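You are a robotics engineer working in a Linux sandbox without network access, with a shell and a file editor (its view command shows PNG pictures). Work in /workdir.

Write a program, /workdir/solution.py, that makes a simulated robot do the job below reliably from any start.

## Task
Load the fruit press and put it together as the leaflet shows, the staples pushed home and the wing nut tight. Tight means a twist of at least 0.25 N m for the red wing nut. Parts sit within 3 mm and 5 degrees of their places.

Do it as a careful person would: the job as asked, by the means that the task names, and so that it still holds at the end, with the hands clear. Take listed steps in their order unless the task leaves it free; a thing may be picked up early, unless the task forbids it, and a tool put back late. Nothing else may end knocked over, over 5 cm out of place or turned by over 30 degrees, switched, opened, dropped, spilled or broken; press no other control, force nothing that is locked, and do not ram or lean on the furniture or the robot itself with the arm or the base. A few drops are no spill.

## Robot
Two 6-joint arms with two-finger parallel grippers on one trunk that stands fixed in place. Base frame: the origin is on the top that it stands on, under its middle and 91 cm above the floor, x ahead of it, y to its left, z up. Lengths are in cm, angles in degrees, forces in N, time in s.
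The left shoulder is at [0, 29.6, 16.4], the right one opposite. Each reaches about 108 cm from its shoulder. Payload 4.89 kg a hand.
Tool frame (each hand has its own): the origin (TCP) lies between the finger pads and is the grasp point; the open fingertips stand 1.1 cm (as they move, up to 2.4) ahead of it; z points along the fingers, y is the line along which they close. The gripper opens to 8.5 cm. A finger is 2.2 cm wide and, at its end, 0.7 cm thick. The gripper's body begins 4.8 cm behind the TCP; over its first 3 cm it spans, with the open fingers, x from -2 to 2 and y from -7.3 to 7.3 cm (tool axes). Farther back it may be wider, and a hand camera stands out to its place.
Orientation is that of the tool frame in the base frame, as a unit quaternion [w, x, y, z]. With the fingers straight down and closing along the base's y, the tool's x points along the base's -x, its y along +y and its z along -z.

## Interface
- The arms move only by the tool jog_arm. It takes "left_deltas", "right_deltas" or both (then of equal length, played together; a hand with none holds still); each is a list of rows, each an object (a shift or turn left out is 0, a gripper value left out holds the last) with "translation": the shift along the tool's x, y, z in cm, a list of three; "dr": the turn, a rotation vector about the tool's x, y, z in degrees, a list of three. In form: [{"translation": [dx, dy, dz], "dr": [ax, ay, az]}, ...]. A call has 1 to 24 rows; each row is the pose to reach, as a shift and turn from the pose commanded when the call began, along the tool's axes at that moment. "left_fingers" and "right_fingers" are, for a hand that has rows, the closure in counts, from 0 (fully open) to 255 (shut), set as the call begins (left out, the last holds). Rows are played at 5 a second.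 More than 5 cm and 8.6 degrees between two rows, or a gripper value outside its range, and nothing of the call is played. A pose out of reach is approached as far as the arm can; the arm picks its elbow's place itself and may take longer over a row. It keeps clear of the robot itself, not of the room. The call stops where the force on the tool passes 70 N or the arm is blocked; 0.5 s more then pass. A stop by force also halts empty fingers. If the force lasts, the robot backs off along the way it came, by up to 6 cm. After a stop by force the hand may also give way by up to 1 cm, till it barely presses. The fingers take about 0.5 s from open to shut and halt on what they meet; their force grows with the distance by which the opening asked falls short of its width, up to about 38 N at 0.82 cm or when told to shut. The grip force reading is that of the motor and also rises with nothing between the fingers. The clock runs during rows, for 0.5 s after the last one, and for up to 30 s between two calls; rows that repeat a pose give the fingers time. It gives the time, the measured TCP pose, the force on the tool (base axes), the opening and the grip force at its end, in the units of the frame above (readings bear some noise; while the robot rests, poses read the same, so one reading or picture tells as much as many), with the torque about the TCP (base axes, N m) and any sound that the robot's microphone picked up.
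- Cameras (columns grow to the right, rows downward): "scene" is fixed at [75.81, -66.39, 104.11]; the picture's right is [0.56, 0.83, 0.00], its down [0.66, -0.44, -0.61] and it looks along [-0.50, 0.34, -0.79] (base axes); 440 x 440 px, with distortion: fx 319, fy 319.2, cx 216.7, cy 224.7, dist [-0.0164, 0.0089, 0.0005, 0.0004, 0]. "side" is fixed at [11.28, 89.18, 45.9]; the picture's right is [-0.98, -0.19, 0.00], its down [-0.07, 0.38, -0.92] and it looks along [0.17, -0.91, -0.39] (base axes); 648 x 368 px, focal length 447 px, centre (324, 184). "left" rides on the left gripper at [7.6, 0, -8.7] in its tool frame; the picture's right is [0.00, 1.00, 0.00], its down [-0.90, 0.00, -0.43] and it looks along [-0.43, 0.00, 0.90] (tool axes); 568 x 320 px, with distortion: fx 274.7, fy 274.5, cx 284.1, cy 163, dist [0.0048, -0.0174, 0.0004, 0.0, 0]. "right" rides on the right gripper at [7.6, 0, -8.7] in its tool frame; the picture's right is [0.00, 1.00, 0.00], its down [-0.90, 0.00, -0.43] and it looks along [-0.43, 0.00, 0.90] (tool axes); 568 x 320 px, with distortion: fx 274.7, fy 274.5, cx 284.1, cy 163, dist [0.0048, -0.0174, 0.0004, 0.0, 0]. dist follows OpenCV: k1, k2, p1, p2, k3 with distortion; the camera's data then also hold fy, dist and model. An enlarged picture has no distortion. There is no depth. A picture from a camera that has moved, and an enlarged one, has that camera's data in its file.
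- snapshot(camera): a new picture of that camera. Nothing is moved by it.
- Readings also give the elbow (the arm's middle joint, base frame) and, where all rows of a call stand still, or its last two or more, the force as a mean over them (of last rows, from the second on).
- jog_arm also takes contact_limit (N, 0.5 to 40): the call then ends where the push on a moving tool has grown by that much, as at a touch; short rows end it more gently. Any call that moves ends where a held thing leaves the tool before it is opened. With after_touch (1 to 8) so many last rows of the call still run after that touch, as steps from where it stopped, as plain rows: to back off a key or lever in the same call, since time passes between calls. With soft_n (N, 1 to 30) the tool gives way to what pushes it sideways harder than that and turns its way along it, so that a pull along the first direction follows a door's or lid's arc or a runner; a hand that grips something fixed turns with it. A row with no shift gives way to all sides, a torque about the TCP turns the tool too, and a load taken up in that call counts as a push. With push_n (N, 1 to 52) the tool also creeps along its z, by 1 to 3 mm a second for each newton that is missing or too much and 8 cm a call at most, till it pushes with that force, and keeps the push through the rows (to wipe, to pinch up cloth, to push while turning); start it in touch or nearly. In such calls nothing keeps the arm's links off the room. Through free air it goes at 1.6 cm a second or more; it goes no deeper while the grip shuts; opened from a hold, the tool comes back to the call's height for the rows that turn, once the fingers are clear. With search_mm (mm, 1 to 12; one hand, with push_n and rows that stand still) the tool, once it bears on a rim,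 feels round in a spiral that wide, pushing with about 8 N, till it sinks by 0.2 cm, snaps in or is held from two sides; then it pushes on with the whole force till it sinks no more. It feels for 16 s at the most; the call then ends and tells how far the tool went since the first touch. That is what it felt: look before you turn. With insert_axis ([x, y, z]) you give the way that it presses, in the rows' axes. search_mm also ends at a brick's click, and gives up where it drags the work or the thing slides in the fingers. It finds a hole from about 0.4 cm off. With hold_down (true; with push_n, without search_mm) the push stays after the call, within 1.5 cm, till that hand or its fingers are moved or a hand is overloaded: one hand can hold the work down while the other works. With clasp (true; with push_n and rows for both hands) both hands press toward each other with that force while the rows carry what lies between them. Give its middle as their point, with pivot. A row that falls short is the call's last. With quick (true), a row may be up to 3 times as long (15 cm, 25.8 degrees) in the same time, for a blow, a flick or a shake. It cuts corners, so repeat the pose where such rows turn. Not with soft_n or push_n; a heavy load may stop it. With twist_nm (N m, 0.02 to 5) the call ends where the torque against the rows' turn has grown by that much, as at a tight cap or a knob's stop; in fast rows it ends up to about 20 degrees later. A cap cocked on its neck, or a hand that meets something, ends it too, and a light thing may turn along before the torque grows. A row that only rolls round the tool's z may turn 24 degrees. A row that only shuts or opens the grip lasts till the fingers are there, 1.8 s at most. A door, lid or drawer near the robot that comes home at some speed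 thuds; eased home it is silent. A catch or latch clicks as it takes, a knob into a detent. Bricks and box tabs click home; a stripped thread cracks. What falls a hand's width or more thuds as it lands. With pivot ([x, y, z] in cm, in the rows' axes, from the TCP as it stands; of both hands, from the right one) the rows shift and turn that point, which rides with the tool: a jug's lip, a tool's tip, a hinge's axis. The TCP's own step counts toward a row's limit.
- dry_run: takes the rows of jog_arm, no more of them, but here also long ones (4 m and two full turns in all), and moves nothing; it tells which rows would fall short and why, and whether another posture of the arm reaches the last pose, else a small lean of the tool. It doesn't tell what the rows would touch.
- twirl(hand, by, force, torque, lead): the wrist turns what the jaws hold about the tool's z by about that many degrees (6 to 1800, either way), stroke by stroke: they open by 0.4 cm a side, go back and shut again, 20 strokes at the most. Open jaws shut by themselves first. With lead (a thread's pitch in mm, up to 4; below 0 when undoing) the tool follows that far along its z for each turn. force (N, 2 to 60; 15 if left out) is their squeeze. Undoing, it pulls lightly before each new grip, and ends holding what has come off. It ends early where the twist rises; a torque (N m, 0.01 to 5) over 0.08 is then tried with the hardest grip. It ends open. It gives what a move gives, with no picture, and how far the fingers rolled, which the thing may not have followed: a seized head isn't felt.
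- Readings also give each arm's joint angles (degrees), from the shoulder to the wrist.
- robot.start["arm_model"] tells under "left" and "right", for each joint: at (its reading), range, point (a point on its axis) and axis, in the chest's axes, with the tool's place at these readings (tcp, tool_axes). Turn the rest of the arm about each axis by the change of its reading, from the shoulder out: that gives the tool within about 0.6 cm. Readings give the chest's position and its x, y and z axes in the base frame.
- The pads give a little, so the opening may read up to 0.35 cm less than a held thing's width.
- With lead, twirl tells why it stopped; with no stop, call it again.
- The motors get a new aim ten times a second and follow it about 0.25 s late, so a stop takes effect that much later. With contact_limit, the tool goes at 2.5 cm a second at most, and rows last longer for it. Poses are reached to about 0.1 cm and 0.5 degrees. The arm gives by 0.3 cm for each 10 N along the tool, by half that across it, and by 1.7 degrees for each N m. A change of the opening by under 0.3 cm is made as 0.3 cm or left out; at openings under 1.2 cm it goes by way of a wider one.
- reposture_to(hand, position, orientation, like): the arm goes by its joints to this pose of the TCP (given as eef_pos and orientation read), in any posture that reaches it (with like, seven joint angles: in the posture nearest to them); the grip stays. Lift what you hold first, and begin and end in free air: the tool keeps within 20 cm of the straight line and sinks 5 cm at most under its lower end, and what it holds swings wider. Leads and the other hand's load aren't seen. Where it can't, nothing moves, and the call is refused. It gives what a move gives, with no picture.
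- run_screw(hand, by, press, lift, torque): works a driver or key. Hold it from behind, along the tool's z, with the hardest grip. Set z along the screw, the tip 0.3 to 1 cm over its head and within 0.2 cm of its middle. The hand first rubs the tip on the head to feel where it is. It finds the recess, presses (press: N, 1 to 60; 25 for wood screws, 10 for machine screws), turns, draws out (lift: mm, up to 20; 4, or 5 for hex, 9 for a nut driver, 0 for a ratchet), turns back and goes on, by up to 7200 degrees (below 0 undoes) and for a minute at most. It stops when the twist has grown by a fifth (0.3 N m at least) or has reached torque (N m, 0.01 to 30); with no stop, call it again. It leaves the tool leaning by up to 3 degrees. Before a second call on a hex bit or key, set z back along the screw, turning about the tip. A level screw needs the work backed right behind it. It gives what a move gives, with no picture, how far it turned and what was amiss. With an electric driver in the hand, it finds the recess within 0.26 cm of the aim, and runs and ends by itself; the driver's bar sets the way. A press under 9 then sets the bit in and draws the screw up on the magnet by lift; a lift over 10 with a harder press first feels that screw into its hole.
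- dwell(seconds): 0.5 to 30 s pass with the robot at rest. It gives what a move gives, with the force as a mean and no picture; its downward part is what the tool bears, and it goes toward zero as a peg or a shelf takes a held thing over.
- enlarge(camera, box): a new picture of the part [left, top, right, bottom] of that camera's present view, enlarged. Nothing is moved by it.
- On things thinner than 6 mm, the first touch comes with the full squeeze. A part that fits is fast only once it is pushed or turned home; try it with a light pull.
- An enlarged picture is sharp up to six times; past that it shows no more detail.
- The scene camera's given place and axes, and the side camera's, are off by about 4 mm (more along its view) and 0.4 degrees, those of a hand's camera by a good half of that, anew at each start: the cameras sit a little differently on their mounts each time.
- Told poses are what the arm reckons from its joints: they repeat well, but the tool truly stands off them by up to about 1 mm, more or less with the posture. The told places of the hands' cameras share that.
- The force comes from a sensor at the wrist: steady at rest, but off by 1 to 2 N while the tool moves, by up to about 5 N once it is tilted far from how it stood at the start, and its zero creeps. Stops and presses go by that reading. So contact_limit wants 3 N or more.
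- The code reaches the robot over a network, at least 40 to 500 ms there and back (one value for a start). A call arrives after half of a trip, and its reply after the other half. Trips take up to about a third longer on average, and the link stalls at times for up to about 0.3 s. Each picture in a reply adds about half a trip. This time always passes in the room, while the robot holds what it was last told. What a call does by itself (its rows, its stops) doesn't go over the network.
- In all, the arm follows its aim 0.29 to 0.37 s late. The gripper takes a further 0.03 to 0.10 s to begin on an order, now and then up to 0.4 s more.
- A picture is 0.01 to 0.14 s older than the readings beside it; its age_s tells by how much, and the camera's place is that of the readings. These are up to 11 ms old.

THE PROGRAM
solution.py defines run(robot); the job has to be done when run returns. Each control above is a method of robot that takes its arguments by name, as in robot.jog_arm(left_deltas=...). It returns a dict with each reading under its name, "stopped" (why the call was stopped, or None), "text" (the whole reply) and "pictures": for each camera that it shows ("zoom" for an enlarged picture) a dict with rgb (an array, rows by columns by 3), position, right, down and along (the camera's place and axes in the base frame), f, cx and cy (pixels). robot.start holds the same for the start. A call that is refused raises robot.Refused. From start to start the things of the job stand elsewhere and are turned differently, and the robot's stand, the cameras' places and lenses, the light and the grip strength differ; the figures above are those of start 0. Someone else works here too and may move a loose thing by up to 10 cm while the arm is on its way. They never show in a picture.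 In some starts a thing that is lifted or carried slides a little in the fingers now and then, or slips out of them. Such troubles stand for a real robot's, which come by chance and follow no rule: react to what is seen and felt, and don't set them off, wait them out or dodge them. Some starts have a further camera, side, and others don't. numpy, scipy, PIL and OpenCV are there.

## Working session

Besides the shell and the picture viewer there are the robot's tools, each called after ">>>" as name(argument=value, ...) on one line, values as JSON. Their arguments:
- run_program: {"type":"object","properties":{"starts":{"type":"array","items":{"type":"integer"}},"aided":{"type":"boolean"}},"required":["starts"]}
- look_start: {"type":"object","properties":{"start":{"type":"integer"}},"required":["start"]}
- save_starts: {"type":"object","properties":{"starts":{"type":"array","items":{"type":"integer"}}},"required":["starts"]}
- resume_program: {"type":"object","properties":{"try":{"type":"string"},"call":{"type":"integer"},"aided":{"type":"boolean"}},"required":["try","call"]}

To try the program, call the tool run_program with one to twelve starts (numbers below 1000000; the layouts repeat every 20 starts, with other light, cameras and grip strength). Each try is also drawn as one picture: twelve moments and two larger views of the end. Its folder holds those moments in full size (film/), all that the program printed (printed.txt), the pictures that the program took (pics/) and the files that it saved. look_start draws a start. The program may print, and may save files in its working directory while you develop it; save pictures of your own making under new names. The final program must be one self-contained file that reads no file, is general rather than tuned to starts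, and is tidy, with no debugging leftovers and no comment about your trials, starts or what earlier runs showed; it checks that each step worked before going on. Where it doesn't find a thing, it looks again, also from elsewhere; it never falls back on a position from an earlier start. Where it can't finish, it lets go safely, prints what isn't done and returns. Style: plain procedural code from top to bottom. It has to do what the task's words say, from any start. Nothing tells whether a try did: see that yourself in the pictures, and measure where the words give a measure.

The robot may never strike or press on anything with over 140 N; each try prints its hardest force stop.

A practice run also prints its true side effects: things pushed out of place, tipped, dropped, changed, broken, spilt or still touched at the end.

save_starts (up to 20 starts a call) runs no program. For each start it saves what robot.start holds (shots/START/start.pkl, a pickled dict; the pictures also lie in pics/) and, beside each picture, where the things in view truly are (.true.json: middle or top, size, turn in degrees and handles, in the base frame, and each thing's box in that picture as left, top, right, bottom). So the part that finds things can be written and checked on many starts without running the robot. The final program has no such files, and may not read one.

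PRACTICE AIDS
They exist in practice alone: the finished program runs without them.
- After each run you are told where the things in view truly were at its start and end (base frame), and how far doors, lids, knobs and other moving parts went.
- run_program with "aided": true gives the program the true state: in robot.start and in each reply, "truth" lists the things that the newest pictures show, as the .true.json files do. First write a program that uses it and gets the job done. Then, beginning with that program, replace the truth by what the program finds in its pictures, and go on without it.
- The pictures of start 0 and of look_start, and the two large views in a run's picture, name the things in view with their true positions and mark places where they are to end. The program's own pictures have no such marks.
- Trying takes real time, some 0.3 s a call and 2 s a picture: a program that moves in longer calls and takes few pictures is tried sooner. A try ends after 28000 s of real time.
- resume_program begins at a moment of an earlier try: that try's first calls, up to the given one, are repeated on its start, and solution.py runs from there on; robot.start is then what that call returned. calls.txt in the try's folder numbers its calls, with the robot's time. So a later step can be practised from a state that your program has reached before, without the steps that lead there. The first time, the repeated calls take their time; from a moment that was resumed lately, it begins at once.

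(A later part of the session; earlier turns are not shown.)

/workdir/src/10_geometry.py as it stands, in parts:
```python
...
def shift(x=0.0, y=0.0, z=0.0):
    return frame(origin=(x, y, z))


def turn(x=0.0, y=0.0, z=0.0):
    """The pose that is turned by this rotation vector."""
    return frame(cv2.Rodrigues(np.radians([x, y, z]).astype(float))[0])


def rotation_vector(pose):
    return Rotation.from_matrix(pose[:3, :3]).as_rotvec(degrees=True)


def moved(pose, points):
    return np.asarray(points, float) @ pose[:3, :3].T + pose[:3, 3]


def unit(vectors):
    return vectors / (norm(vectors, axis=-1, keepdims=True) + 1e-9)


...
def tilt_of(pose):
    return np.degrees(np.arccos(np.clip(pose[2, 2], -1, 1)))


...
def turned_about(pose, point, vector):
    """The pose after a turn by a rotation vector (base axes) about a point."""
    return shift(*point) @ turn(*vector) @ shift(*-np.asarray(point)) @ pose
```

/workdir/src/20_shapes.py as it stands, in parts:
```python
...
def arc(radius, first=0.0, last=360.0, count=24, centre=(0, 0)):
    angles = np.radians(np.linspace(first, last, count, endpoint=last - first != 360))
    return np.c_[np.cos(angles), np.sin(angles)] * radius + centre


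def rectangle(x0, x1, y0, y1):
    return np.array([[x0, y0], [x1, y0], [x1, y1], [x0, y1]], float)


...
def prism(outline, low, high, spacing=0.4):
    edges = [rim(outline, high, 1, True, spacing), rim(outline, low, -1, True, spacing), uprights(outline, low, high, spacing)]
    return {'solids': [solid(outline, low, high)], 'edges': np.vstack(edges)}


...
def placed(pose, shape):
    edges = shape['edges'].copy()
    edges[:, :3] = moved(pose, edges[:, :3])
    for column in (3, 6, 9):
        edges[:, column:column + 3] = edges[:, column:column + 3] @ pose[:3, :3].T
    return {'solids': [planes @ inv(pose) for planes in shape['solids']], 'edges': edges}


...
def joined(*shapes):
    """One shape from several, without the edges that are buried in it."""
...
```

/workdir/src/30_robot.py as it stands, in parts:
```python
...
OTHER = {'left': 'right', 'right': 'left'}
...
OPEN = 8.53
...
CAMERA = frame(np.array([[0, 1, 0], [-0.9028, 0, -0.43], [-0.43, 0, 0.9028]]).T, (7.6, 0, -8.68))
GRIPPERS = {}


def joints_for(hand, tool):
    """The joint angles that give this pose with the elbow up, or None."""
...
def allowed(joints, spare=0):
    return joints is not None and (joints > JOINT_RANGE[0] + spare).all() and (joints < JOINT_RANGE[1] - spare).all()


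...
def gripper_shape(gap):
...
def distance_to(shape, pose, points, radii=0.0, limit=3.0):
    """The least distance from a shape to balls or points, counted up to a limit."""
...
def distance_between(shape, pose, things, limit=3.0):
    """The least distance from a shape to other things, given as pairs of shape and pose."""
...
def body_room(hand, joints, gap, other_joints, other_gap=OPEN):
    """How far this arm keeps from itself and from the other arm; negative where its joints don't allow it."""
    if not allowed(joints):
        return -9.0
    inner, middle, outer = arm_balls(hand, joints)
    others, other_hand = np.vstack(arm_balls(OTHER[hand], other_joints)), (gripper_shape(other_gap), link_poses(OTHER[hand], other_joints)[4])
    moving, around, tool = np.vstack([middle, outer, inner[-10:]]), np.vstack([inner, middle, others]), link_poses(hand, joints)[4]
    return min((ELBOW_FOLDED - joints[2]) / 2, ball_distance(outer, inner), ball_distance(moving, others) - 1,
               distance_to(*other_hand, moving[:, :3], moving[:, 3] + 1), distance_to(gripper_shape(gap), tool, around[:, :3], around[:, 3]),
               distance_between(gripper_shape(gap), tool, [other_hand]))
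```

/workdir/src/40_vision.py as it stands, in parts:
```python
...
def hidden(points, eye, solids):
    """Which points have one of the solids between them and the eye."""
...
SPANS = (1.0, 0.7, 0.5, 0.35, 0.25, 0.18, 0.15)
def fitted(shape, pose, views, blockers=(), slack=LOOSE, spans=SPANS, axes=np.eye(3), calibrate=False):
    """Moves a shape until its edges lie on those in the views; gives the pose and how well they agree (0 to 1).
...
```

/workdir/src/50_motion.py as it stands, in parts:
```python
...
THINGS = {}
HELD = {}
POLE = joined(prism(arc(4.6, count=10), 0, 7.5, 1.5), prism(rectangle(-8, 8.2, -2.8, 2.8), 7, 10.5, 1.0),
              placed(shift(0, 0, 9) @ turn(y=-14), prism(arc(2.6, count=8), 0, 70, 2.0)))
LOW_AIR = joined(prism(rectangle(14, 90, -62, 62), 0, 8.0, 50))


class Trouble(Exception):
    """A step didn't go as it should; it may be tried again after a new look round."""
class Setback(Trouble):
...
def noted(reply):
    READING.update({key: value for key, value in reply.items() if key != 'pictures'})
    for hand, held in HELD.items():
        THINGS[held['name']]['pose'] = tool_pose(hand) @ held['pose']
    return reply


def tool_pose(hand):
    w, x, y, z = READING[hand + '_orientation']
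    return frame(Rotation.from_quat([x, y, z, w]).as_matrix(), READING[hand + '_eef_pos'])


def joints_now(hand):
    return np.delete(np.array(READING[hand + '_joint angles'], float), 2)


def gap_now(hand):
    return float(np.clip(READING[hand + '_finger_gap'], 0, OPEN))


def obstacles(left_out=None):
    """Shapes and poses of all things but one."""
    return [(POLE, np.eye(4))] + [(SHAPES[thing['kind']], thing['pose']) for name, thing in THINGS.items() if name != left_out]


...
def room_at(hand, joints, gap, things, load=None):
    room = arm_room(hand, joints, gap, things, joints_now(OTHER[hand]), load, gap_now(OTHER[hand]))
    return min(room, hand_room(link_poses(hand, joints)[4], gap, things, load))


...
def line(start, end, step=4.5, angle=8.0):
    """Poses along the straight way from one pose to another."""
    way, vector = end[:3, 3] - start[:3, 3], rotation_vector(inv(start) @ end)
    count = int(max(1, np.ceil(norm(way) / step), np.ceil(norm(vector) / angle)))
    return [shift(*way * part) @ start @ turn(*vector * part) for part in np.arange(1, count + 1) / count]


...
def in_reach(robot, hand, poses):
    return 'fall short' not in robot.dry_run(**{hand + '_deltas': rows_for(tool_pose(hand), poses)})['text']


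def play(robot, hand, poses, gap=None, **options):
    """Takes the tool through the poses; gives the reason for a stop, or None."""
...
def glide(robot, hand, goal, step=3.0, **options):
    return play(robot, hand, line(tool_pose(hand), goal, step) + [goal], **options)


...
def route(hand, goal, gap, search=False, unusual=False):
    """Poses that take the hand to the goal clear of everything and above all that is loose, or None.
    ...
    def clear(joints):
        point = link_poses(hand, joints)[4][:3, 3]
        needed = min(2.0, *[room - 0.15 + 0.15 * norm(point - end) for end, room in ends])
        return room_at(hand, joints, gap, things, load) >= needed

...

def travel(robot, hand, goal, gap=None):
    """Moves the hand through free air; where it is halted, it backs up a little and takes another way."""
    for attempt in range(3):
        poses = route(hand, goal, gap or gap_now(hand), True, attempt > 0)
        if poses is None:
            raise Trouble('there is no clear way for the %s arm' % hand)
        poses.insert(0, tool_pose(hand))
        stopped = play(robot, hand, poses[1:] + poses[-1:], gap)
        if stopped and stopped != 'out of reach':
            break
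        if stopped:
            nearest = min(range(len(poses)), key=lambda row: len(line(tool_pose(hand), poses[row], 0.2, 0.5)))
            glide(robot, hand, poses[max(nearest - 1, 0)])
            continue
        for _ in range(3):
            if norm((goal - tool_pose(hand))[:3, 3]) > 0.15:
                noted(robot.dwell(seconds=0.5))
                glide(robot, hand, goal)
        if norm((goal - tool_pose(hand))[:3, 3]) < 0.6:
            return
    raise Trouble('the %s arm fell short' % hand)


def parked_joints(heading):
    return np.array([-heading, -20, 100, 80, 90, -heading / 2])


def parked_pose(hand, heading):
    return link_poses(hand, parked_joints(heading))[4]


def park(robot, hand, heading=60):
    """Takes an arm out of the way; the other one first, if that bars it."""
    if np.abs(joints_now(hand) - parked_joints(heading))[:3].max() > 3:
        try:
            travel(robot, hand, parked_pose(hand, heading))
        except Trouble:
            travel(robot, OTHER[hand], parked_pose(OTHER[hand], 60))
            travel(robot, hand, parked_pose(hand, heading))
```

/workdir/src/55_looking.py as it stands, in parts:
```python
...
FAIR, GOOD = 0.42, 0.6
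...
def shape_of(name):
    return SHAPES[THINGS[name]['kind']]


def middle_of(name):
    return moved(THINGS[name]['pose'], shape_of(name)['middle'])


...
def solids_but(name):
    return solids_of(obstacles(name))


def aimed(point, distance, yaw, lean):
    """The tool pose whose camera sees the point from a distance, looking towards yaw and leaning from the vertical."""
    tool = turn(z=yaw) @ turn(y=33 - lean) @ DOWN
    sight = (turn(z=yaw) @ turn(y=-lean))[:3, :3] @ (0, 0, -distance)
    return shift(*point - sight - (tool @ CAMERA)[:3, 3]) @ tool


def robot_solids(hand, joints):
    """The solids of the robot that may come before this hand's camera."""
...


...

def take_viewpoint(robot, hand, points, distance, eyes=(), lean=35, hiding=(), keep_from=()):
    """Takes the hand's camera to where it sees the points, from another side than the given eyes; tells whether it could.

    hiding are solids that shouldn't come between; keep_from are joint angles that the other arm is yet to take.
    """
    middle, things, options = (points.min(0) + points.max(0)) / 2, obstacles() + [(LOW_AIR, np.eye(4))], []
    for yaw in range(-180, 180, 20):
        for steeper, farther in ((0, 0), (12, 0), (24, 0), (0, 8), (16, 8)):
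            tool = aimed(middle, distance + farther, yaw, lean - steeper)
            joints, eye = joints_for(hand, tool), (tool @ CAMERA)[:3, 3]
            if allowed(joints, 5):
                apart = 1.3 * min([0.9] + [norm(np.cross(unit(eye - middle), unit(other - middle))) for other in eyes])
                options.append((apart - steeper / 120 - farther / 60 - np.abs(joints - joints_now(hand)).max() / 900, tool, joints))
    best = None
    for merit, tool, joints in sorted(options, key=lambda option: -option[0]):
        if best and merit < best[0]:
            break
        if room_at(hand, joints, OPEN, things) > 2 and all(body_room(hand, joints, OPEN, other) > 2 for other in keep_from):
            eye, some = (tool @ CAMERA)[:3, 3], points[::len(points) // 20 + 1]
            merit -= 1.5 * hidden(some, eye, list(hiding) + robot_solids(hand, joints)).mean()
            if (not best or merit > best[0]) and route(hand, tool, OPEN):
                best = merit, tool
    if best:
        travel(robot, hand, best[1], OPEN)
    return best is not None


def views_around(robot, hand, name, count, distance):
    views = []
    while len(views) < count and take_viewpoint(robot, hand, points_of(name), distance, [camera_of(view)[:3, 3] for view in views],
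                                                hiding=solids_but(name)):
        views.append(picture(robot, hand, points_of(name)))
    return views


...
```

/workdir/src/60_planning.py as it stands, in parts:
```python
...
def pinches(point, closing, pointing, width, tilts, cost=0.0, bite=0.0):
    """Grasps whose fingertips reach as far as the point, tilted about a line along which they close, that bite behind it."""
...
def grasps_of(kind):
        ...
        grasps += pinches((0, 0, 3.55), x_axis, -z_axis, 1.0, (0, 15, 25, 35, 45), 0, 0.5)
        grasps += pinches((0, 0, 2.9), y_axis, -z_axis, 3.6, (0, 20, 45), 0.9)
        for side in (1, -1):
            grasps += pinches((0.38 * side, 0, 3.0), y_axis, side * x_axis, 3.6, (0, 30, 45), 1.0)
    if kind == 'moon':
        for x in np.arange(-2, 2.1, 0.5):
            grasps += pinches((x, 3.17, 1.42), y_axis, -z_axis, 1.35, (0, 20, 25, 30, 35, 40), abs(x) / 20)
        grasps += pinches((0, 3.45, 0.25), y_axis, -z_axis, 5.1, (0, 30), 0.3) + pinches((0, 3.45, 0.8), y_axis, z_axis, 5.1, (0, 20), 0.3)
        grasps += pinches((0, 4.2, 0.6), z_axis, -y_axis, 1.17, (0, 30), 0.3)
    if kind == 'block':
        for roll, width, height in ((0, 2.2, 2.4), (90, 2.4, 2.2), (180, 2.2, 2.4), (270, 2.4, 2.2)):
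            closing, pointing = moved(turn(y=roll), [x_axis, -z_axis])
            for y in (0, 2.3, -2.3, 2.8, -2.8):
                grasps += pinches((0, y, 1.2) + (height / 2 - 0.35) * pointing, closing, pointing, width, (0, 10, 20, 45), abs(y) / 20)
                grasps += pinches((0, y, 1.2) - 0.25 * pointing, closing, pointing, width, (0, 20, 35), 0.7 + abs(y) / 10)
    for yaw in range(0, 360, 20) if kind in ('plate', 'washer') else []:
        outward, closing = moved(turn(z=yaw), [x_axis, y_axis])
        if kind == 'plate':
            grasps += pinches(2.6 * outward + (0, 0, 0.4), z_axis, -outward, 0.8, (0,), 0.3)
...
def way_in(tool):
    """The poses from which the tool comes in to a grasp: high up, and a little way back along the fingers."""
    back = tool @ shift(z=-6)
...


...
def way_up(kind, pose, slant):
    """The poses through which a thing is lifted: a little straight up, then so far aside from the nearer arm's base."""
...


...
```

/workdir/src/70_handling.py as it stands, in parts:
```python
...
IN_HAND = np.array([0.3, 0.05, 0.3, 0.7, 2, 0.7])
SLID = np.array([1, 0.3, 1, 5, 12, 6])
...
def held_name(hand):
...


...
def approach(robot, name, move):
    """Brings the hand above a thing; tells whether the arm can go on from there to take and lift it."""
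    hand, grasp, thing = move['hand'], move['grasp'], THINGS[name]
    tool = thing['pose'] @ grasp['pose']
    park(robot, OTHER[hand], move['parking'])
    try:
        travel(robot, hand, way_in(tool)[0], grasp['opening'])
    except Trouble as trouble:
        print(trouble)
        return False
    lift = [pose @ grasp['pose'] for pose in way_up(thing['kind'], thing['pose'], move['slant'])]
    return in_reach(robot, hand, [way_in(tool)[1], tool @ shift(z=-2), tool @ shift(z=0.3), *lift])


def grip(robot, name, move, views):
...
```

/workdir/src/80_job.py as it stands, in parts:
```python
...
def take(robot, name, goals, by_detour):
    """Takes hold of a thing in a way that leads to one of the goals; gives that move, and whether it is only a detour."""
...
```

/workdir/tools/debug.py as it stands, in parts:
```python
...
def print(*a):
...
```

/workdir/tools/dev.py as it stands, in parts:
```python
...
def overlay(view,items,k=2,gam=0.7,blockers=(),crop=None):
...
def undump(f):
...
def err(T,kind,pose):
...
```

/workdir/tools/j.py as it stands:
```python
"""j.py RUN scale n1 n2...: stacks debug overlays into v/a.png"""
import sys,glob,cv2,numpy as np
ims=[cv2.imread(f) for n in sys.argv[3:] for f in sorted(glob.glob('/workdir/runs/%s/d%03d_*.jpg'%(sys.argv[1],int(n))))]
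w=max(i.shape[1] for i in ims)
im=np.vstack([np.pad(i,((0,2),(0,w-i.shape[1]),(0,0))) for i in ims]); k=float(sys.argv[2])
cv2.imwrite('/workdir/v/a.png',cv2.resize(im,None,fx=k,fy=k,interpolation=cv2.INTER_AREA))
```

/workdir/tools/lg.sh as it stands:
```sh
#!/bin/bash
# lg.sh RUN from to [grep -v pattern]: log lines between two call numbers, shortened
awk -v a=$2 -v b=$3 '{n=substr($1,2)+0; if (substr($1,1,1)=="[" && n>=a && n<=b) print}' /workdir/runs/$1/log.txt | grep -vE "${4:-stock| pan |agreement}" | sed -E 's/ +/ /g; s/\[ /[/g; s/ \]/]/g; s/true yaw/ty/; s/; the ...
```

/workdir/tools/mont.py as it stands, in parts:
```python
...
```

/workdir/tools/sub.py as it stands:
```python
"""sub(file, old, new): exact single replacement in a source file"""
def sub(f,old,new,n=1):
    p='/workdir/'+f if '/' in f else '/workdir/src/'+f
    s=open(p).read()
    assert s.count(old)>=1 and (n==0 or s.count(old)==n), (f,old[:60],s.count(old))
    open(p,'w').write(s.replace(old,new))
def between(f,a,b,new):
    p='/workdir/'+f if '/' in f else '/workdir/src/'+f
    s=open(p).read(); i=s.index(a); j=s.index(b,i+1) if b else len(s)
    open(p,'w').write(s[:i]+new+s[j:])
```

View /workdir/v/b.png

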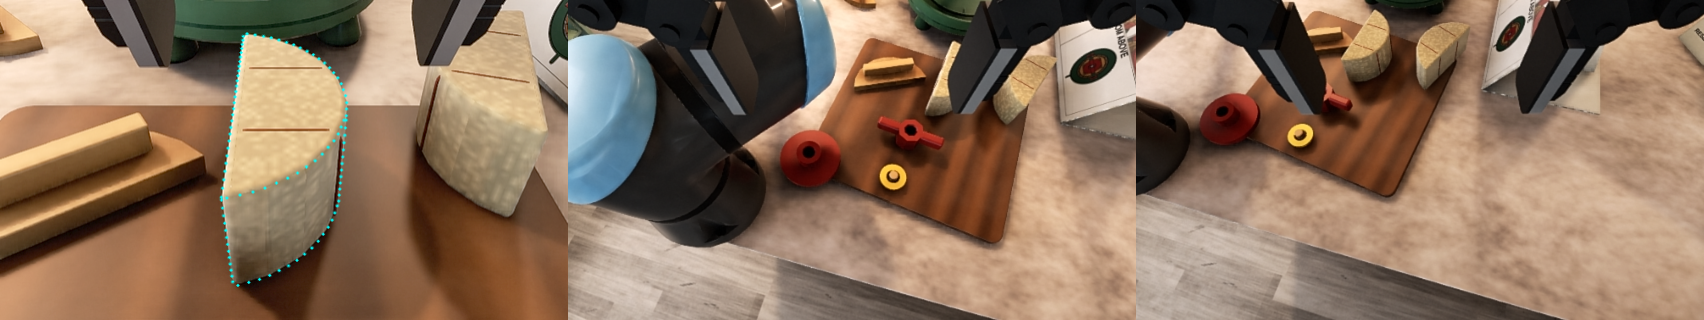

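```bash
cd /workdir; cat > /tmp/e.py <<'E'
exec(open('/workdir/tools/sub.py').read())
# pole
sub('50_motion.py','''POLE = joined(prism(arc(4.6, count=10), 0, 7.5, 1.5), prism(rectangle(-8, 8.2, -2.8, 2.8), 7, 10.5, 1.0),
              placed(shift(0, 0, 9) @ turn(y=-14), prism(arc(2.6, count=8), 0, 70, 2.0)))
''','')
sub('30_robot.py','''GRIPPERS = {}
''','''POLE = joined(prism(arc(4.6, count=10), 0, 7.5, 1.5), prism(rectangle(-8, 8.2, -2.8, 2.8), 7, 10.5, 1.0),
              placed(shift(0, 0, 9) @ turn(y=-17), prism(arc(2.6, count=8), 0, 70, 2.0)))
GRIPPERS = {}
''')
sub('30_robot.py','''"""How far this arm keeps from itself and from the other arm; negative where its joints don't allow it."""''',
 '''"""How far this arm keeps from itself, the pole and the other arm; negative where its joints don't allow it."""''')
sub('30_robot.py','''               distance_between(gripper_shape(gap), tool, [other_hand]))''',
'''               distance_between(gripper_shape(gap), tool, [other_hand]), distance_to(POLE, np.eye(4), inner[:, :3], inner[:, 3]))''')
# travel, park
between('50_motion.py','def travel(','def parked_joints','''def travel(robot, hand, goal, gap=None):
    """Moves the hand through free air; where it is halted, it backs up a little and takes another way."""
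    for attempt in range(3):
        poses = route(hand, goal, gap or gap_now(hand), True, attempt > 0)
        if poses is None:
            raise Trouble('there is no clear way for the %s arm' % hand)
        poses.insert(0, tool_pose(hand))
        stopped = play(robot, hand, poses[1:] + poses[-1:], gap)
        if stopped and stopped != 'out of reach':
            raise Trouble(stopped)
        if stopped:
            nearest = min(range(len(poses)), key=lambda row: len(line(tool_pose(hand), poses[row], 0.2, 0.5)))
            glide(robot, hand, poses[max(nearest - 1, 0)])
            continue
        for _ in range(3):
            if norm((goal - tool_pose(hand))[:3, 3]) > 0.15:
                noted(robot.dwell(seconds=0.5))
                glide(robot, hand, goal)
        if norm((goal - tool_pose(hand))[:3, 3]) < 0.6:
            return
    raise Trouble('the %s arm fell short' % hand)


def arrives(robot, hand, goal, gap=None):
    """Like travel, where there is another choice if the hand doesn't get there."""
    try:
        travel(robot, hand, goal, gap)
    except Trouble as trouble:
        print(trouble)
        return False
    return True


''')
between('50_motion.py','def park(',None,'''def park(robot, hand, heading=60):
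    """Takes an arm out of the way; the other one first, if that bars it."""
    other, joints = OTHER[hand], parked_joints(heading)
    if np.abs(joints_now(hand) - joints)[:3].max() < 3:
        return
    if body_room(hand, joints, OPEN, joints_now(other)) < 2 or not arrives(robot, hand, parked_pose(hand, heading)):
        travel(robot, other, parked_pose(other, 60))
        travel(robot, hand, parked_pose(hand, heading))
''')
sub('70_handling.py','''    try:
        travel(robot, hand, way_in(tool)[0], grasp['opening'])
    except Trouble as trouble:
        print(trouble)
        return False
    lift = [pose @ grasp['pose'] for pose in way_up(thing['kind'], thing['pose'], move['slant'])]
    return in_reach(robot, hand, [way_in(tool)[1], tool @ shift(z=-2), tool @ shift(z=0.3), *lift])
''','''    lift = [pose @ grasp['pose'] for pose in way_up(thing['kind'], thing['pose'], move['slant'])]
    return (arrives(robot, hand, way_in(tool)[0], grasp['opening'])
            and in_reach(robot, hand, [way_in(tool)[1], tool @ shift(z=-2), tool @ shift(z=0.3), *lift]))
''')
between('55_looking.py','def take_viewpoint','def views_around','''def viewpoints(hand, middle, distance, eyes, lean):
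    """The tool poses from which a hand's camera sees a point, with their joints and merits, the best first."""
    options = []
    for yaw in range(-180, 180, 20):
        for steeper, farther in ((0, 0), (12, 0), (24, 0), (0, 8), (16, 8)):
            tool = aimed(middle, distance + farther, yaw, lean - steeper)
            joints, eye = joints_for(hand, tool), (tool @ CAMERA)[:3, 3]
            if allowed(joints, 5):
                apart = 1.3 * min([0.9] + [norm(np.cross(unit(eye - middle), unit(other - middle))) for other in eyes])
                options.append((apart - steeper / 120 - farther / 60 - np.abs(joints - joints_now(hand)).max() / 900, tool, joints))
    return sorted(options, key=lambda option: -option[0])


def take_viewpoint(robot, hand, points, distance, eyes=(), lean=35, hiding=(), keep_from=()):
    """Takes the hand's camera to where it sees the points, from another side than the given eyes; tells whether it could.

    hiding are solids that shouldn't come between; keep_from are joint angles that the other arm is yet to take.
    """
    things, some = obstacles() + [(LOW_AIR, np.eye(4))], points[::len(points) // 20 + 1]
    options = viewpoints(hand, (points.min(0) + points.max(0)) / 2, distance, eyes, lean)
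    for _ in range(3):
        best = None
        for merit, tool, joints in options:
            if best and merit < best[0]:
                break
            if room_at(hand, joints, OPEN, things) > 2 and all(body_room(hand, joints, OPEN, other) > 2 for other in keep_from):
                merit -= 1.5 * hidden(some, (tool @ CAMERA)[:3, 3], list(hiding) + robot_solids(hand, joints)).mean()
                if (not best or merit > best[0]) and route(hand, tool, OPEN):
                    best = merit, tool
        if not best or arrives(robot, hand, best[1], OPEN):
            return bool(best)
        options = [option for option in options if norm((option[1] - best[1])[:3, 3]) > 12]
    return False


''')
# moon by the ends of its rib
sub('60_planning.py','''        grasps += pinches((0, 4.2, 0.6), z_axis, -y_axis, 1.17, (0, 30), 0.3)
''','''        grasps += pinches((0, 4.2, 0.6), z_axis, -y_axis, 1.17, (0, 30), 0.3)
        grasps += pinches((0, 3.17, 1.42), x_axis, -z_axis, 8.04, (0, 20, 35, 45), 0.3)
''')
E
python3 /tmp/e.py; sed -n 1,25p tools/t_stock.py; ls /tmp/stock_* | wc -l
```

```text
"""t_stock.py [all] [filter]: take_stock on the saved first surveys"""
exec(open('/workdir/tools/dev.py').read())
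from multiprocessing import Pool
cv2.setNumThreads(1)
if os.path.exists('/tmp/variant2.py'): exec(open('/tmp/variant2.py').read())
def files():
    out=[]
    for r in sorted(glob.glob('/workdir/runs/*')):
        f=sorted(glob.glob(r+'/survey*.pkl'),key=lambda f:int(f.split('survey')[-1][:-4]))
        if len(f)>1 and int(f[1].split('survey')[-1][:-4])<75: out.append(f[1])
    return [f for f in out if len(sys.argv)<3 or any(x in f for x in sys.argv[2:])]
def loadsurvey(f):
    V,T,M,_=pickle.load(open(f,'rb')); THINGS.clear(); THINGS['pan']=T['pan']; MOUNT.update(M)
    return [revive(v) for v in V],truth(int(f.split('start')[1].split('/')[0]))
def one(f):
    V,T=loadsurvey(f); t0=time.time()
    take_stock(V,sys.argv[1]=='all'); out=[]; sc={}
    for t in T:
        k=t['kind']
        if k=='pan': continue
        c=[(norm(middle_of(n)-t['centre']),n) for n in THINGS if THINGS[n]['kind']==k]
        d,n=min(c) if c else (99,None)
        s=THINGS[n].get('score',0) if n else 0
        dt=abs(tilt_of(THINGS[n]['pose'])-t['tilt']) if n else 0
        if d>0.5 or dt>12 and k!='block': out.append('%s %.1f/%d(%.2f)'%(k,d,dt,s))
25
```

```bash
cd /workdir; cat > /tmp/t1.py <<'E'
import re,glob,numpy as np
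for f in sorted(glob.glob('runs/01[1-6]*/log.txt')):
    last=None
    for l in open(f):
        if '] held ' in l:
            v=re.findall(r'\[([^\]]*)\]',l)
            try:
                s,r=[np.array(x.split(),float) for x in v[1:3]]; e=np.array(v[4].split(),float) if len(v)>4 else np.zeros(3)
            except: continue
            name=l.split('] held ')[1].split(' gap')[0]
            key=(name.rsplit(' ',2)[0])
            if (np.linalg.norm(r)>7 or np.linalg.norm(s)>0.8 or np.linalg.norm(e)>0.45) and last!=key:
                print(f.split('/')[1],v[0],name,s,r,'err',e); last=key
            elif np.linalg.norm(r)<3 and np.linalg.norm(s)<0.5: last=None
E
python3 /tmp/t1.py | cut -c1-170; grep -h "PRINT.*\(slipped\|left the tool\)\|fall " runs/01[1-6]*/log.txt | cut -c1-150
```

```text
011_start20 201 464s half 1 1 0.59 [ 0.05  0.03 -0.05] [-0.89 -0.34 -0.43] err [ 0.09 -1.44 -0.  ]
011_start20 211 482s half 1 2 0.58 [0.08 0.01 0.  ] [-0.98 -0.2  -0.38] err [-0.41  1.35 -0.1 ]
011_start20 222 501s half 1 2 0.57 [ 0.11 -0.05  0.01] [-1.83 -0.98  0.9 ] err [-0.33  1.37 -0.08]
011_start20 246 558s half 1 1 0.52 [ 0.04  0.09 -0.07] [ 0.78 -0.49 -0.1 ] err [-0.4   1.31  0.08]
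011_start20 259 578s half 1 2 0.41 [0.04 0.1  0.15] [ 1.3  -0.26 -1.08] err [-0.39  1.2  -0.14]
011_start20 285 638s half 1 1 0.49 [ 0.13  0.09 -0.11] [ 1.64 -0.44  0.01] err [-0.34  1.31  0.19]
011_start20 296 656s half 1 2 0.48 [-0.02  0.08 -0.02] [ 1.03 -0.63  0.16] err [-0.38  1.41 -0.  ]
011_start20 307 674s half 1 2 0.40 [-0.01  0.11  0.12] [ 1.66 -0.2  -0.37] err [-0.48  1.38 -0.15]
011_start24 277 547s staple 1 1 0.54 [0.37 0.06 0.17] [ -0.28 -18.29  -0.09] err [-0.72 -0.19 -0.14]
011_start24 320 633s staple 2 1 0.70 [ 0.29 -0.03  0.13] [  0.37 -18.19   0.16] err [-0.88 -0.11  0.2 ]
011_start24 458 892s block 1 1 0.57 [-0.09  0.05 -0.05] [-0.14  7.8   0.53] err [0.02 0.05 0.4 ]
011_start24 566 1084s block 2 1 0.45 [-0.67 -0.04 -0.15] [-0.53 20.04 -0.44] err [-0.43  0.09  1.1 ]
012_start56 233 538s staple 1 1 0.70 [-0.43 -0.02  0.48] [0.02 0.28 0.4 ] err [-0.57 -0.1  -0.56]
012_start56 275 630s staple 2 1 0.69 [-0.48 -0.04  0.08] [-0.27  7.92 -0.03] err [-0.16 -0.07 -0.07]
012_start56 359 814s moon 2 1 0.73 [ 0.1  -0.01  0.93] [ 0.19 -0.62  0.14] err [-0.01  0.    0.  ]
012_start56 412 922s block 1 1 0.76 [-0.09  0.02  1.45] [-0.04 -0.37  0.32] err [-0.19  0.1  -0.08]
012_start58 246 562s staple 1 1 0.74 [-0.35  0.    0.58] [ 0.01  0.06 -0.41] err [-0.32  0.01 -0.55]
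012_start58 287 660s staple 1 1 0.66 [0.38 0.07 0.05] [-0.01 -8.14 -0.07] err [-0.06 -0.01  0.03]
012_start58 330 755s staple 1 1 0.69 [ 0.42  0.03 -0.  ] [-0.17 -8.07  0.02] err [ 0.02 -0.05 -0.01]
013_start45 378 937s staple 1 1 0.74 [0.12 0.02 0.36] [ 0.2  -8.25 -0.15] err [-0.42 -0.02 -0.33]
013_start46 245 561s staple 1 1 0.46 [-0.43 -0.04 -0.11] [-0.27  7.96 -0.11] err [ 0.11 -0.03 -0.12]
013_start46 290 658s staple 2 1 0.63 [0.31 0.06 0.1 ] [  0.56 -18.28   0.11] err [-0.87 -0.06  0.25]
013_start46 334 744s moon 1 1 0.49 [-0.1  -0.04  1.29] [-0.26  0.48 -0.3 ] err [ 0.17 -0.   -0.71]
013_start46 379 838s moon 2 1 0.75 [ 0.07 -0.08  0.97] [-0.32 -0.13  0.17] err [-0.14 -0.13 -0.06]
013_start47 72 202s bag 1 1 0.64 [0.03 0.15 1.56] [ 0.6  -1.08  0.01] err [-0.    0.02 -0.12]
013_start47 237 483s staple 1 1 0.74 [-0.4   0.01  0.5 ] [-0.12  0.01  0.22] err [-0.41 -0.02 -0.37]
013_start47 286 582s staple 2 1 0.72 [-0.37  0.02  0.67] [ 0.34  0.14 -0.12] err [-0.34 -0.04 -0.51]
013_start48 292 606s staple 2 1 0.73 [-0.34 -0.01  0.46] [-0.29  0.24  0.  ] err [-0.49  0.02 -0.37]
013_start49 250 504s staple 1 1 0.73 [-0.24 -0.09  0.63] [-0.34 -0.06 -0.  ] err [-0.35  0.13 -0.61]
013_start49 289 570s staple 2 1 0.68 [-0.21  0.03  0.32] [ 0.42 -0.12  0.12] err [-0.46  0.01 -0.27]
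013_start49 375 720s moon 2 1 0.58 [ 0.38 -0.09  0.4 ] [  0.57 -17.41  -0.46] err [ 0.07  0.08 -0.04]
013_start50 120 298s bag 2 1 0.63 [ 0.32 -0.04 -0.1 ] [-0.16 -7.75  0.2 ] err [-0.07  0.01 -0.22]
013_start50 569 1211s staple 2 1 0.73 [-0.31  0.01  0.53] [-0.48 -0.21  0.12] err [-0.25  0.02 -0.56]
013_start59 285 636s staple 1 1 0.72 [0.27 0.04 0.14] [  0.55 -18.12   0.28] err [-0.88  0.02  0.14]
013_start59 327 717s staple 2 1 0.73 [0.43 0.07 0.26] [  0.65 -18.4    0.15] err [-0.83 -0.12 -0.03]
016_start38 267 575s staple 1 1 0.69 [-0.46  0.1   0.39] [ 0.09 -0.36 -0.27] err [-0.34  0.02 -0.45]
016_start38 318 675s staple 2 1 0.69 [-0.46  0.05  0.5 ] [0.53 0.07 0.34] err [-0.44 -0.01 -0.47]
016_start40 258 531s staple 1 1 0.64 [-0.38  0.06  0.45] [-0.16  0.09 -0.07] err [ 0.11  0.11 -0.57]
016_start44 598 1255s block 2 1 0.59 [ 1.94 -0.08  0.42] [  0.33 -82.39  -0.39] err [ 0.42 -1.73  5.07]
016_start45 279 687s staple 1 1 0.73 [ 0.14 -0.    0.32] [ 0.23 -7.72 -0.1 ] err [-0.41 -0.01 -0.36]
016_start45 418 989s moon 2 1 0.73 [-0.39 -0.    0.29] [-0.18 13.4  -0.52] err [-0.01 -0.02 -0.12]
016_start46 166 391s half 1 1 0.74 [-0.22  0.    0.99] [ 0.26  0.2  -0.35] err [-0.03 -0.09  0.23]
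016_start46 259 572s staple 1 1 0.68 [ 0.19 -0.11  0.43] [-0.51 -7.59  0.04] err [-0.48  0.05 -0.49]
016_start46 371 825s staple 2 1 0.69 [0.22 0.04 0.89] [ 0.16 -0.9   0.26] err [-0.68 -0.05 -0.82]
016_start46 569 1216s block 2 1 0.67 [0.08 0.03 0.28] [ 0.02 -8.14 -0.24] err [ 0.07 -0.18 -0.74]
016_start59 389 854s staple 2 1 0.75 [-0.37 -0.01  0.36] [-0.1  -0.08 -0.33] err [-0.43  0.04 -0.48]
016_start70 268 593s staple 1 1 0.72 [ 0.28 -0.    0.37] [ 0.18 -7.77  0.08] err [-0.33 -0.08 -0.37]
016_start70 319 695s staple 2 1 0.70 [-0.39  0.01  0.43] [ 0.36 -0.32  0.18] err [-0.48 -0.11 -0.39]
[226 578s] fall half 1 [32.55 28.46  6.68] yaw -121.3 tilt 15.8 | err [0.95 4.66 1.68] true yaw -161 tilt 92
[655 1272s] fall nut [ 33.31 -35.1    2.43] yaw -0.4 tilt 0.2 | err [ 0.41  1.   -0.27] true yaw -5 tilt 0
[716 1420s] fall nut [ 37.17 -23.15   2.55] yaw -97.7 tilt 0.4 | err [ 0.07  3.05 -0.15] true yaw 66 tilt 0
[654 1492s] fall nut [ 39.02 -11.95   2.44] yaw 22.5 tilt 0.2 | err [ 1.92  7.95 -0.26] true yaw 9 tilt 0
[307 665s] fall staple 2 [19.64 44.04  5.9 ] yaw -87.2 tilt 0.7 | err [-0.16 -0.06  1.9 ] true yaw -86 tilt 0
[320 698s] fall staple 2 [22.31 39.49  5.63] yaw 99.4 tilt 0.7 | err [-0.39 -0.11  1.63] true yaw -80 tilt 0
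```

```bash
cd /workdir; tools/lg.sh 016_start46 290 308 "stock| pan " 220; echo; tools/lg.sh 016_start46 350 385 "stock| pan " 220 | head -12; echo; tools/lg.sh 016_start70 305 322 "stock| pan " 220; python3 tools/j.py 016_start46 0.9 $(ls runs/016_start46 | grep -E '^d(30[0-9])' | cut -c2-4 | uniq); cp v/a.png v/b.png;  python3 tools/j.py 016_start70 0.9 319; python3 - <<'E'
import cv2,numpy as np
a,b=cv2.imread('/workdir/v/b.png'),cv2.imread('/workdir/v/a.png')
w=max(a.shape[1],b.shape[1]); cv2.imwrite('/workdir/v/a.png',np.vstack([np.pad(i,((0,0),(0,w-i.shape[1]),(0,0))) for i in (a,b)]))
E
```

```text
[297 647s] examine staple 2 2 0.83 [19.71 44.04 3.97] yaw -87.1 tilt 0.5 | err [0.01 -0.06 -0.03] ty -86 tilt 0
[301 655s] take staple 2 left 60 tip [0. -0.29 4.18] no 2 tilt 35 open 2.8 room 2.3 slant 4
[305 662s] closed 1.01
[306 662s] held staple 2 1 0.70 gap 1.01 slip [-0.03 0.07 0.13] [0.1 0.33 -0.17] [19.59 44.03 3.9] yaw -87.2 tilt 0.7 | err [-0.11 -0.07 -0.1] ty -87 tilt 0
[307 662s] STOP left the held thing left the tool
[307 665s] PRINT the left hand was stopped lifting the staple 2
[307 665s] fall staple 2 [19.64 44.04 5.9] yaw -87.2 tilt 0.7 | err [-0.16 -0.06 1.9] ty -86 tilt 0

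[355 786s] seat staple 1 0.77 ok off [0.16 0.04 0.51 0.9] [-8.39 0.03 9.23] [31.19 11.72 11.63] yaw -89.5 tilt 0.9 | err [-0.01 -0.08 -0.07] ty -90 tilt 0
[355 786s] === state staple 2
[364 812s] examine staple 2 2 0.83 [19.71 44.06 3.97] yaw -87.2 tilt 1.0 | err [-0.09 -0.04 -0.03] ty -86 tilt 0
[366 817s] take staple 2 left 60 tip [0. -0.35 4.33] no 0 tilt 45 open 2.8 room 1.8 slant 0
[370 825s] closed 1.01
[371 825s] held staple 2 1 0.69 gap 1.01 slip [0.22 0.04 0.89] [0.16 -0.9 0.26] [19.12 44.05 3.18] yaw -87.1 tilt 1.5 | err [-0.68 -0.05 -0.82] ty -86 tilt 1
[374 832s] held staple 2 1 0.73 gap 1.01 slip [0.04 0.06 0.15] [1.54 -2.26 1.71] [19.41 44.05 14.08] yaw -89.1 tilt 2.7 | err [-0.29 -0.05 -0.12] ty -86 tilt 1
[381 845s] held staple 2 2 0.73 gap 1.01 slip [0.07 0.04 -0.08] [1.37 -0.1 1.42] [30.96 -4.82 24.03] yaw 90.3 tilt 2.1 | err [-0.04 -0.02 -0.07] ty 92 tilt 3

[305 665s] examine staple 2 2 0.78 [22.73 39.62 3.91] yaw 100.4 tilt 0.8 | err [-0.07 0.02 -0.09] ty -81 tilt 0
[314 688s] take staple 2 right 160 tip [0. 0.13 3.83] no 11 tilt 15 open 2.8 room 3.0 slant 0
[318 695s] closed 1.00
[319 695s] held staple 2 1 0.70 gap 1.00 slip [-0.39 0.01 0.43] [0.36 -0.32 0.18] [22.32 39.49 3.61] yaw 99.4 tilt 0.7 | err [-0.48 -0.11 -0.39] ty -80 tilt 1
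[320 695s] STOP right the held thing left the tool
[320 698s] PRINT the right hand was stopped lifting the staple 2
[320 698s] fall staple 2 [22.31 39.49 5.63] yaw 99.4 tilt 0.7 | err [-0.39 -0.11 1.63] ty -80 tilt 0
[322 702s] travel failed [-160.1 -20. 100. 80. 90. -80.1] [-60. -20. 100. 80. 90. -30.] [56.12 -1.41 -0.02] time: 702.1 left_eef_pos: [-21.48, 66.21, 38.95] left_orientation: [0.0, -0.643, 0.766, 0.0] left_contact_force:
```

View /workdir/v/a.png

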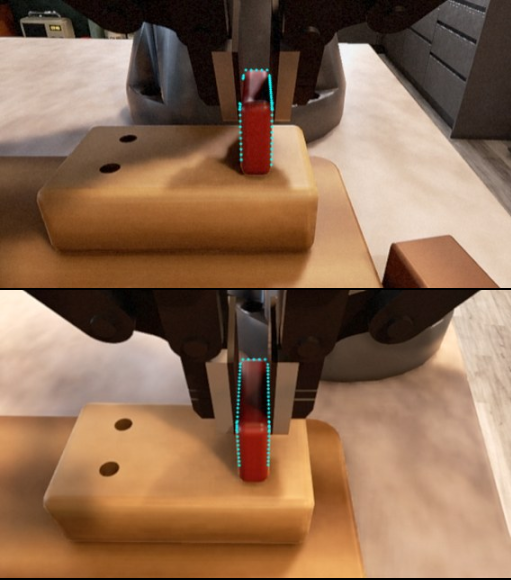

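```bash
cd /workdir; cat > /tmp/e.py <<'E'
exec(open('/workdir/tools/sub.py').read())
between('70_handling.py','def measure_held','def look_at_held','''def slid_fit(hand, views):
    """The best fit of a held thing that may have slid or swung far in the fingers, which only takes it downward."""
    name, axes, pads = HELD[hand]['name'], tool_pose(hand)[:3, :3], moved(tool_pose(hand), (0, 0, 1))
    pose, blockers, middle = THINGS[name]['pose'], solids_but(name), shape_of(name)['middle']
    turns = [(0, angle, 0) for angle in range(-90, 91, 10)] + [(x, 0, z) for x, z in arc(10, count=4)]
    starts = [shift(z=-sunk) @ turned_about(pose, pads, axes @ vector) for vector in turns for sunk in (0, 0.8)]
    starts += [shift(*axes @ (x, 0, z)) @ pose for x, z in arc(1.2, count=6)]
    fits = [fitted(shape_of(name), start, views, blockers, SLID, SPANS, axes) for start in starts
            if moved(start, middle)[2] < middle_of(name)[2] + 0.4]
    fits = [fit for fit in fits if moved(fit[0], middle)[2] < middle_of(name)[2] + 0.6]
    return best_fit(name, views, [max(fits, key=lambda fit: fit[1])[0] if fits else pose], SLID, SPANS[2:], axes)


def measure_held(hand, views):
    """Finds how the thing sits in the fingers."""
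    name, tool = held_name(hand), tool_pose(hand)
    pose, pads = THINGS[name]['pose'], moved(tool, (0, 0, 1))
    starts, slack = [pose] + [turned_about(pose, pads, angle * tool[:3, 1]) for angle in (-8, 8, -18, 18)], IN_HAND
    if THINGS[name]['kind'] == 'half':
        starts, slack = starts + [pose @ turn(z=yaw) for yaw in (-4, 4, -8, 8)], IN_HAND * (1.5, 3, 1.5, 3, 1.5, 4)
    pose, score = best_fit(name, views, starts, slack, SPANS, tool[:3, :3])
    starts = [pose] + [shift(*tool[:3, :3] @ (x, 0, z)) @ pose for x, z in arc(0.5, count=6)]
    pose, score = best_fit(name, views, starts, slack, SPANS[2:], tool[:3, :3])
    if score < GOOD + 0.08:
        slid, better = slid_fit(hand, views)
        if better > max(1.08 * score, FAIR):
            pose, score = slid, better
    if score < 0.8 * FAIR:
        raise Trouble('the %s is not to be seen in the fingers' % name)
    THINGS[name]['pose'], HELD[hand]['pose'] = pose, inv(tool) @ pose


''')
E
python3 /tmp/e.py; cat > /tmp/t2.py <<'E'
exec(open('/workdir/tools/dev.py').read())
_bf=best_fit; L=[]
def best_fit(*a,**k):
    r=_bf(*a,**k); L.append(r[1]); return r
ims=[]
for f in ['016_start44/f598','011_start24/f566','011_start24/f458','013_start49/f375','016_start45/f418','012_start56/f412','013_start46/f334','013_start47/f072','016_start46/f166','016_start46/f569']:
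    f='runs/%s_held.pkl'%f
    if not os.path.exists(f): print('no',f); continue
    d=undump(f); n=d['name']; t0=time.time(); L.clear(); before=THINGS[n]['pose']
    try: measure_held(d['hand'],d['views'])
    except Trouble as t: print(t)
    e,x=err(d['truth'],THINGS[n]['kind'],THINGS[n]['pose'])
    print(f,n,np.array(L),'err',e,'tilt %.0f true %.0f'%(tilt_of(THINGS[n]['pose']),x['tilt']),rotation_vector(inv(before)@THINGS[n]['pose']),'%.1fs'%(time.time()-t0))
    ims.append(cv2.resize(overlay(d['views'][0],[(shape_of(n),THINGS[n]['pose'])],1),(426,240)))
while len(ims)%3: ims.append(0*ims[0])
cv2.imwrite('v/a.png',np.vstack([np.hstack(ims[i:i+3]) for i in range(0,len(ims),3)])[...,::-1])
E
python3 /tmp/t2.py
```

```text
runs/016_start44/f598_held.pkl block 2 [0.4  0.42 0.56] err [ 0.26 -0.37 -0.46] tilt 130 true 43 [43.87  0.57 -1.58] 0.4s
runs/011_start24/f566_held.pkl block 2 [0.45 0.49 0.52] err [-0.41  0.07  1.14] tilt 29 true 44 [-20.42   0.24  -0.01] 0.4s
runs/011_start24/f458_held.pkl block 1 [0.57 0.62 0.67] err [0.01 0.13 0.38] tilt 7 true 90 [ 7.21 -0.23  0.35] 0.4s
runs/013_start49/f375_held.pkl moon 2 [0.45 0.58 0.74] err [ 0.07  0.18 -0.34] tilt 26 true 26 [ -2.   -15.3    1.92] 0.4s
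runs/016_start45/f418_held.pkl moon 2 [0.68 0.73] err [-0.01 -0.02 -0.12] tilt 20 true 19 [ -0.01 -14.59   0.42] 0.1s
runs/012_start56/f412_held.pkl block 1 [0.76 0.76] err [-0.19  0.1  -0.08] tilt 0 true 0 [ 0.35  0.01 -0.38] 0.1s
runs/013_start46/f334_held.pkl moon 1 [0.37 0.49 0.77] err [ 0.03  0.18 -0.15] tilt 1 true 0 [-0.91  4.18 -0.01] 0.4s
runs/013_start47/f072_held.pkl bag 1 [0.55 0.64 0.68] err [-0.    0.02 -0.12] tilt 1 true 0 [-0.33 -0.84 -0.23] 0.4s
runs/016_start46/f166_held.pkl half 1 [0.56 0.74] err [-0.03 -0.09  0.23] tilt 9 true 8 [ 0.83 -0.07 -0.33] 0.2s
runs/016_start46/f569_held.pkl block 2 [0.6  0.62 0.66] err [ 0.07 -0.18 -0.74] tilt 171 true 1 [ 8.15 -0.05 -0.19] 0.4s
```

View /workdir/v/a.png

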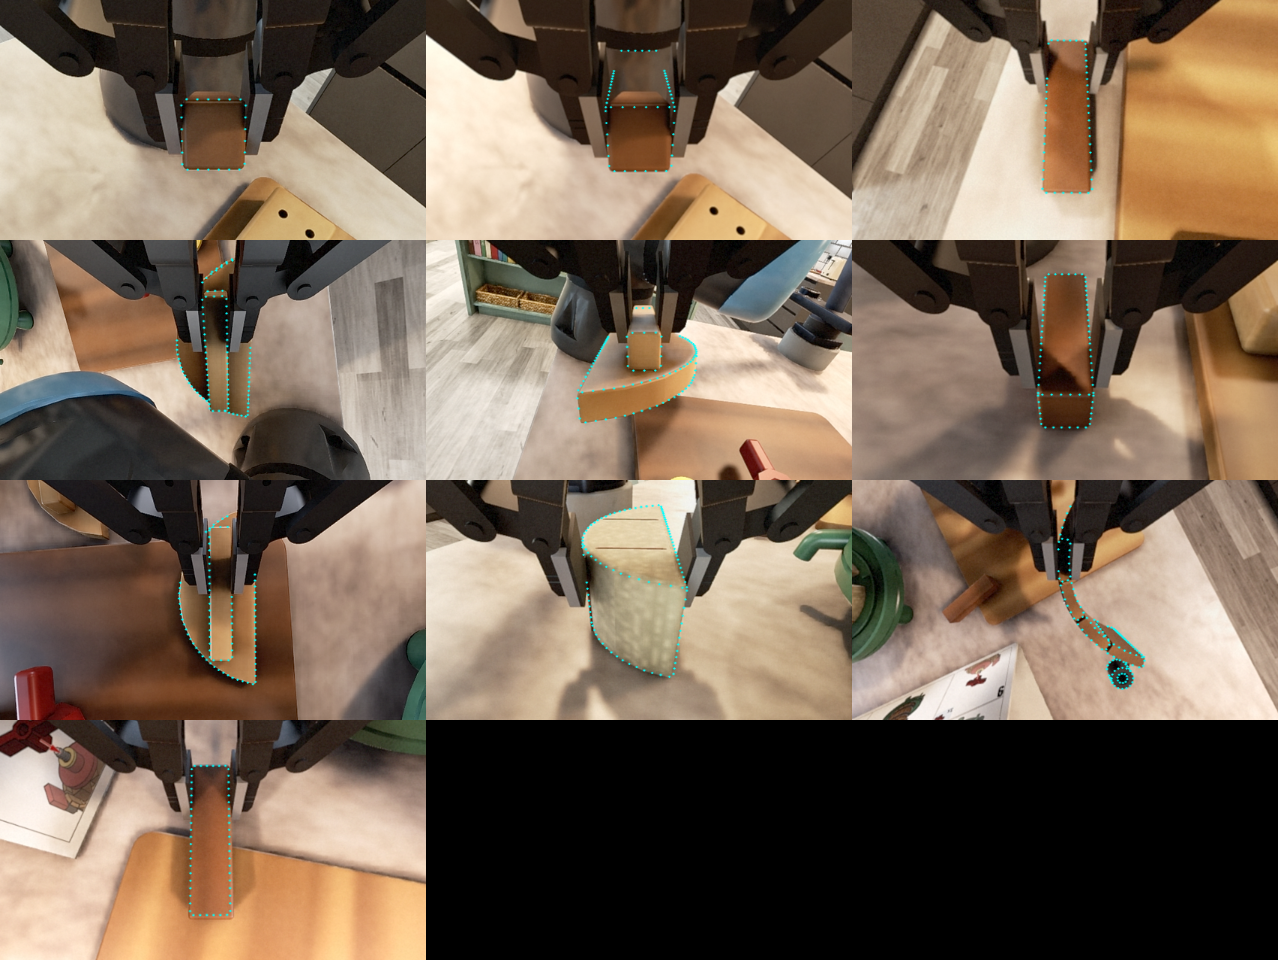

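```bash
cd /workdir; tools/lg.sh 011_start24 550 580 "stock| pan " 200; ls runs/016_start44/film; ls shots/4/pics; python3 tools/j.py 016_start44 1 583; python3 - <<'E'
import cv2,numpy as np,os
a=cv2.imread('/workdir/v/a.png')
f='/workdir/shots/4/pics/000_side.png'
if os.path.exists(f):
    b=cv2.imread(f); b=cv2.resize(b,None,fx=a.shape[1]/b.shape[1],fy=a.shape[1]/b.shape[1]); a=np.vstack([a,b])
cv2.imwrite('/workdir/v/a.png',a)
E
```

```text
[553 1055s] examine block 2 2 0.79 [15.72 32.77 1.92] yaw 43.5 tilt 12.6 | err [0.02 -0.03 0.02] ty 44 tilt 12
[553 1055s] take block 2 right 160 tip [0. -2.3 0.54] tilt 10 open 4.0
[563 1080s] held block 2 1 0.68 gap 2.20 slip [0. -0.03 -0.06] [-0.42 0.14 -0.47] [15.7 32.83 1.98] yaw 43.6 tilt 12.5 | err [-0. 0.03 0.08] ty 44 tilt 12
[566 1084s] held block 2 1 0.45 gap 2.20 slip [-0.67 -0.04 -0.15] [-0.53 20.04 -0.44] [15.87 32.69 12.4] yaw 41.7 tilt 28.5 | err [-0.43 0.09 1.1] ty 44 tilt 44
[575 1102s] held block 2 2 0.63 gap 2.20 slip [-0.76 -0.04 0.32] [-0.55 37.31 -0.25] [37.25 0.56 21.46] yaw -85.9 tilt 17.5 | err [-0.55 -0.04 0.06] ty -86 tilt 16
00_0s.png
01_42s.png
02_98s.png
03_142s.png
04_245s.png
05_304s.png
06_442s.png
07_549s.png
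08_763s.png
09_1046s.png
10_1162s.png
11_1321s.png
000_left.json
000_left.png
000_left.true.json
000_right.json
000_right.png
000_right.true.json
000_scene.json
000_scene.png
000_scene.true.json
000_side.json
000_side.png
000_side.true.json
```

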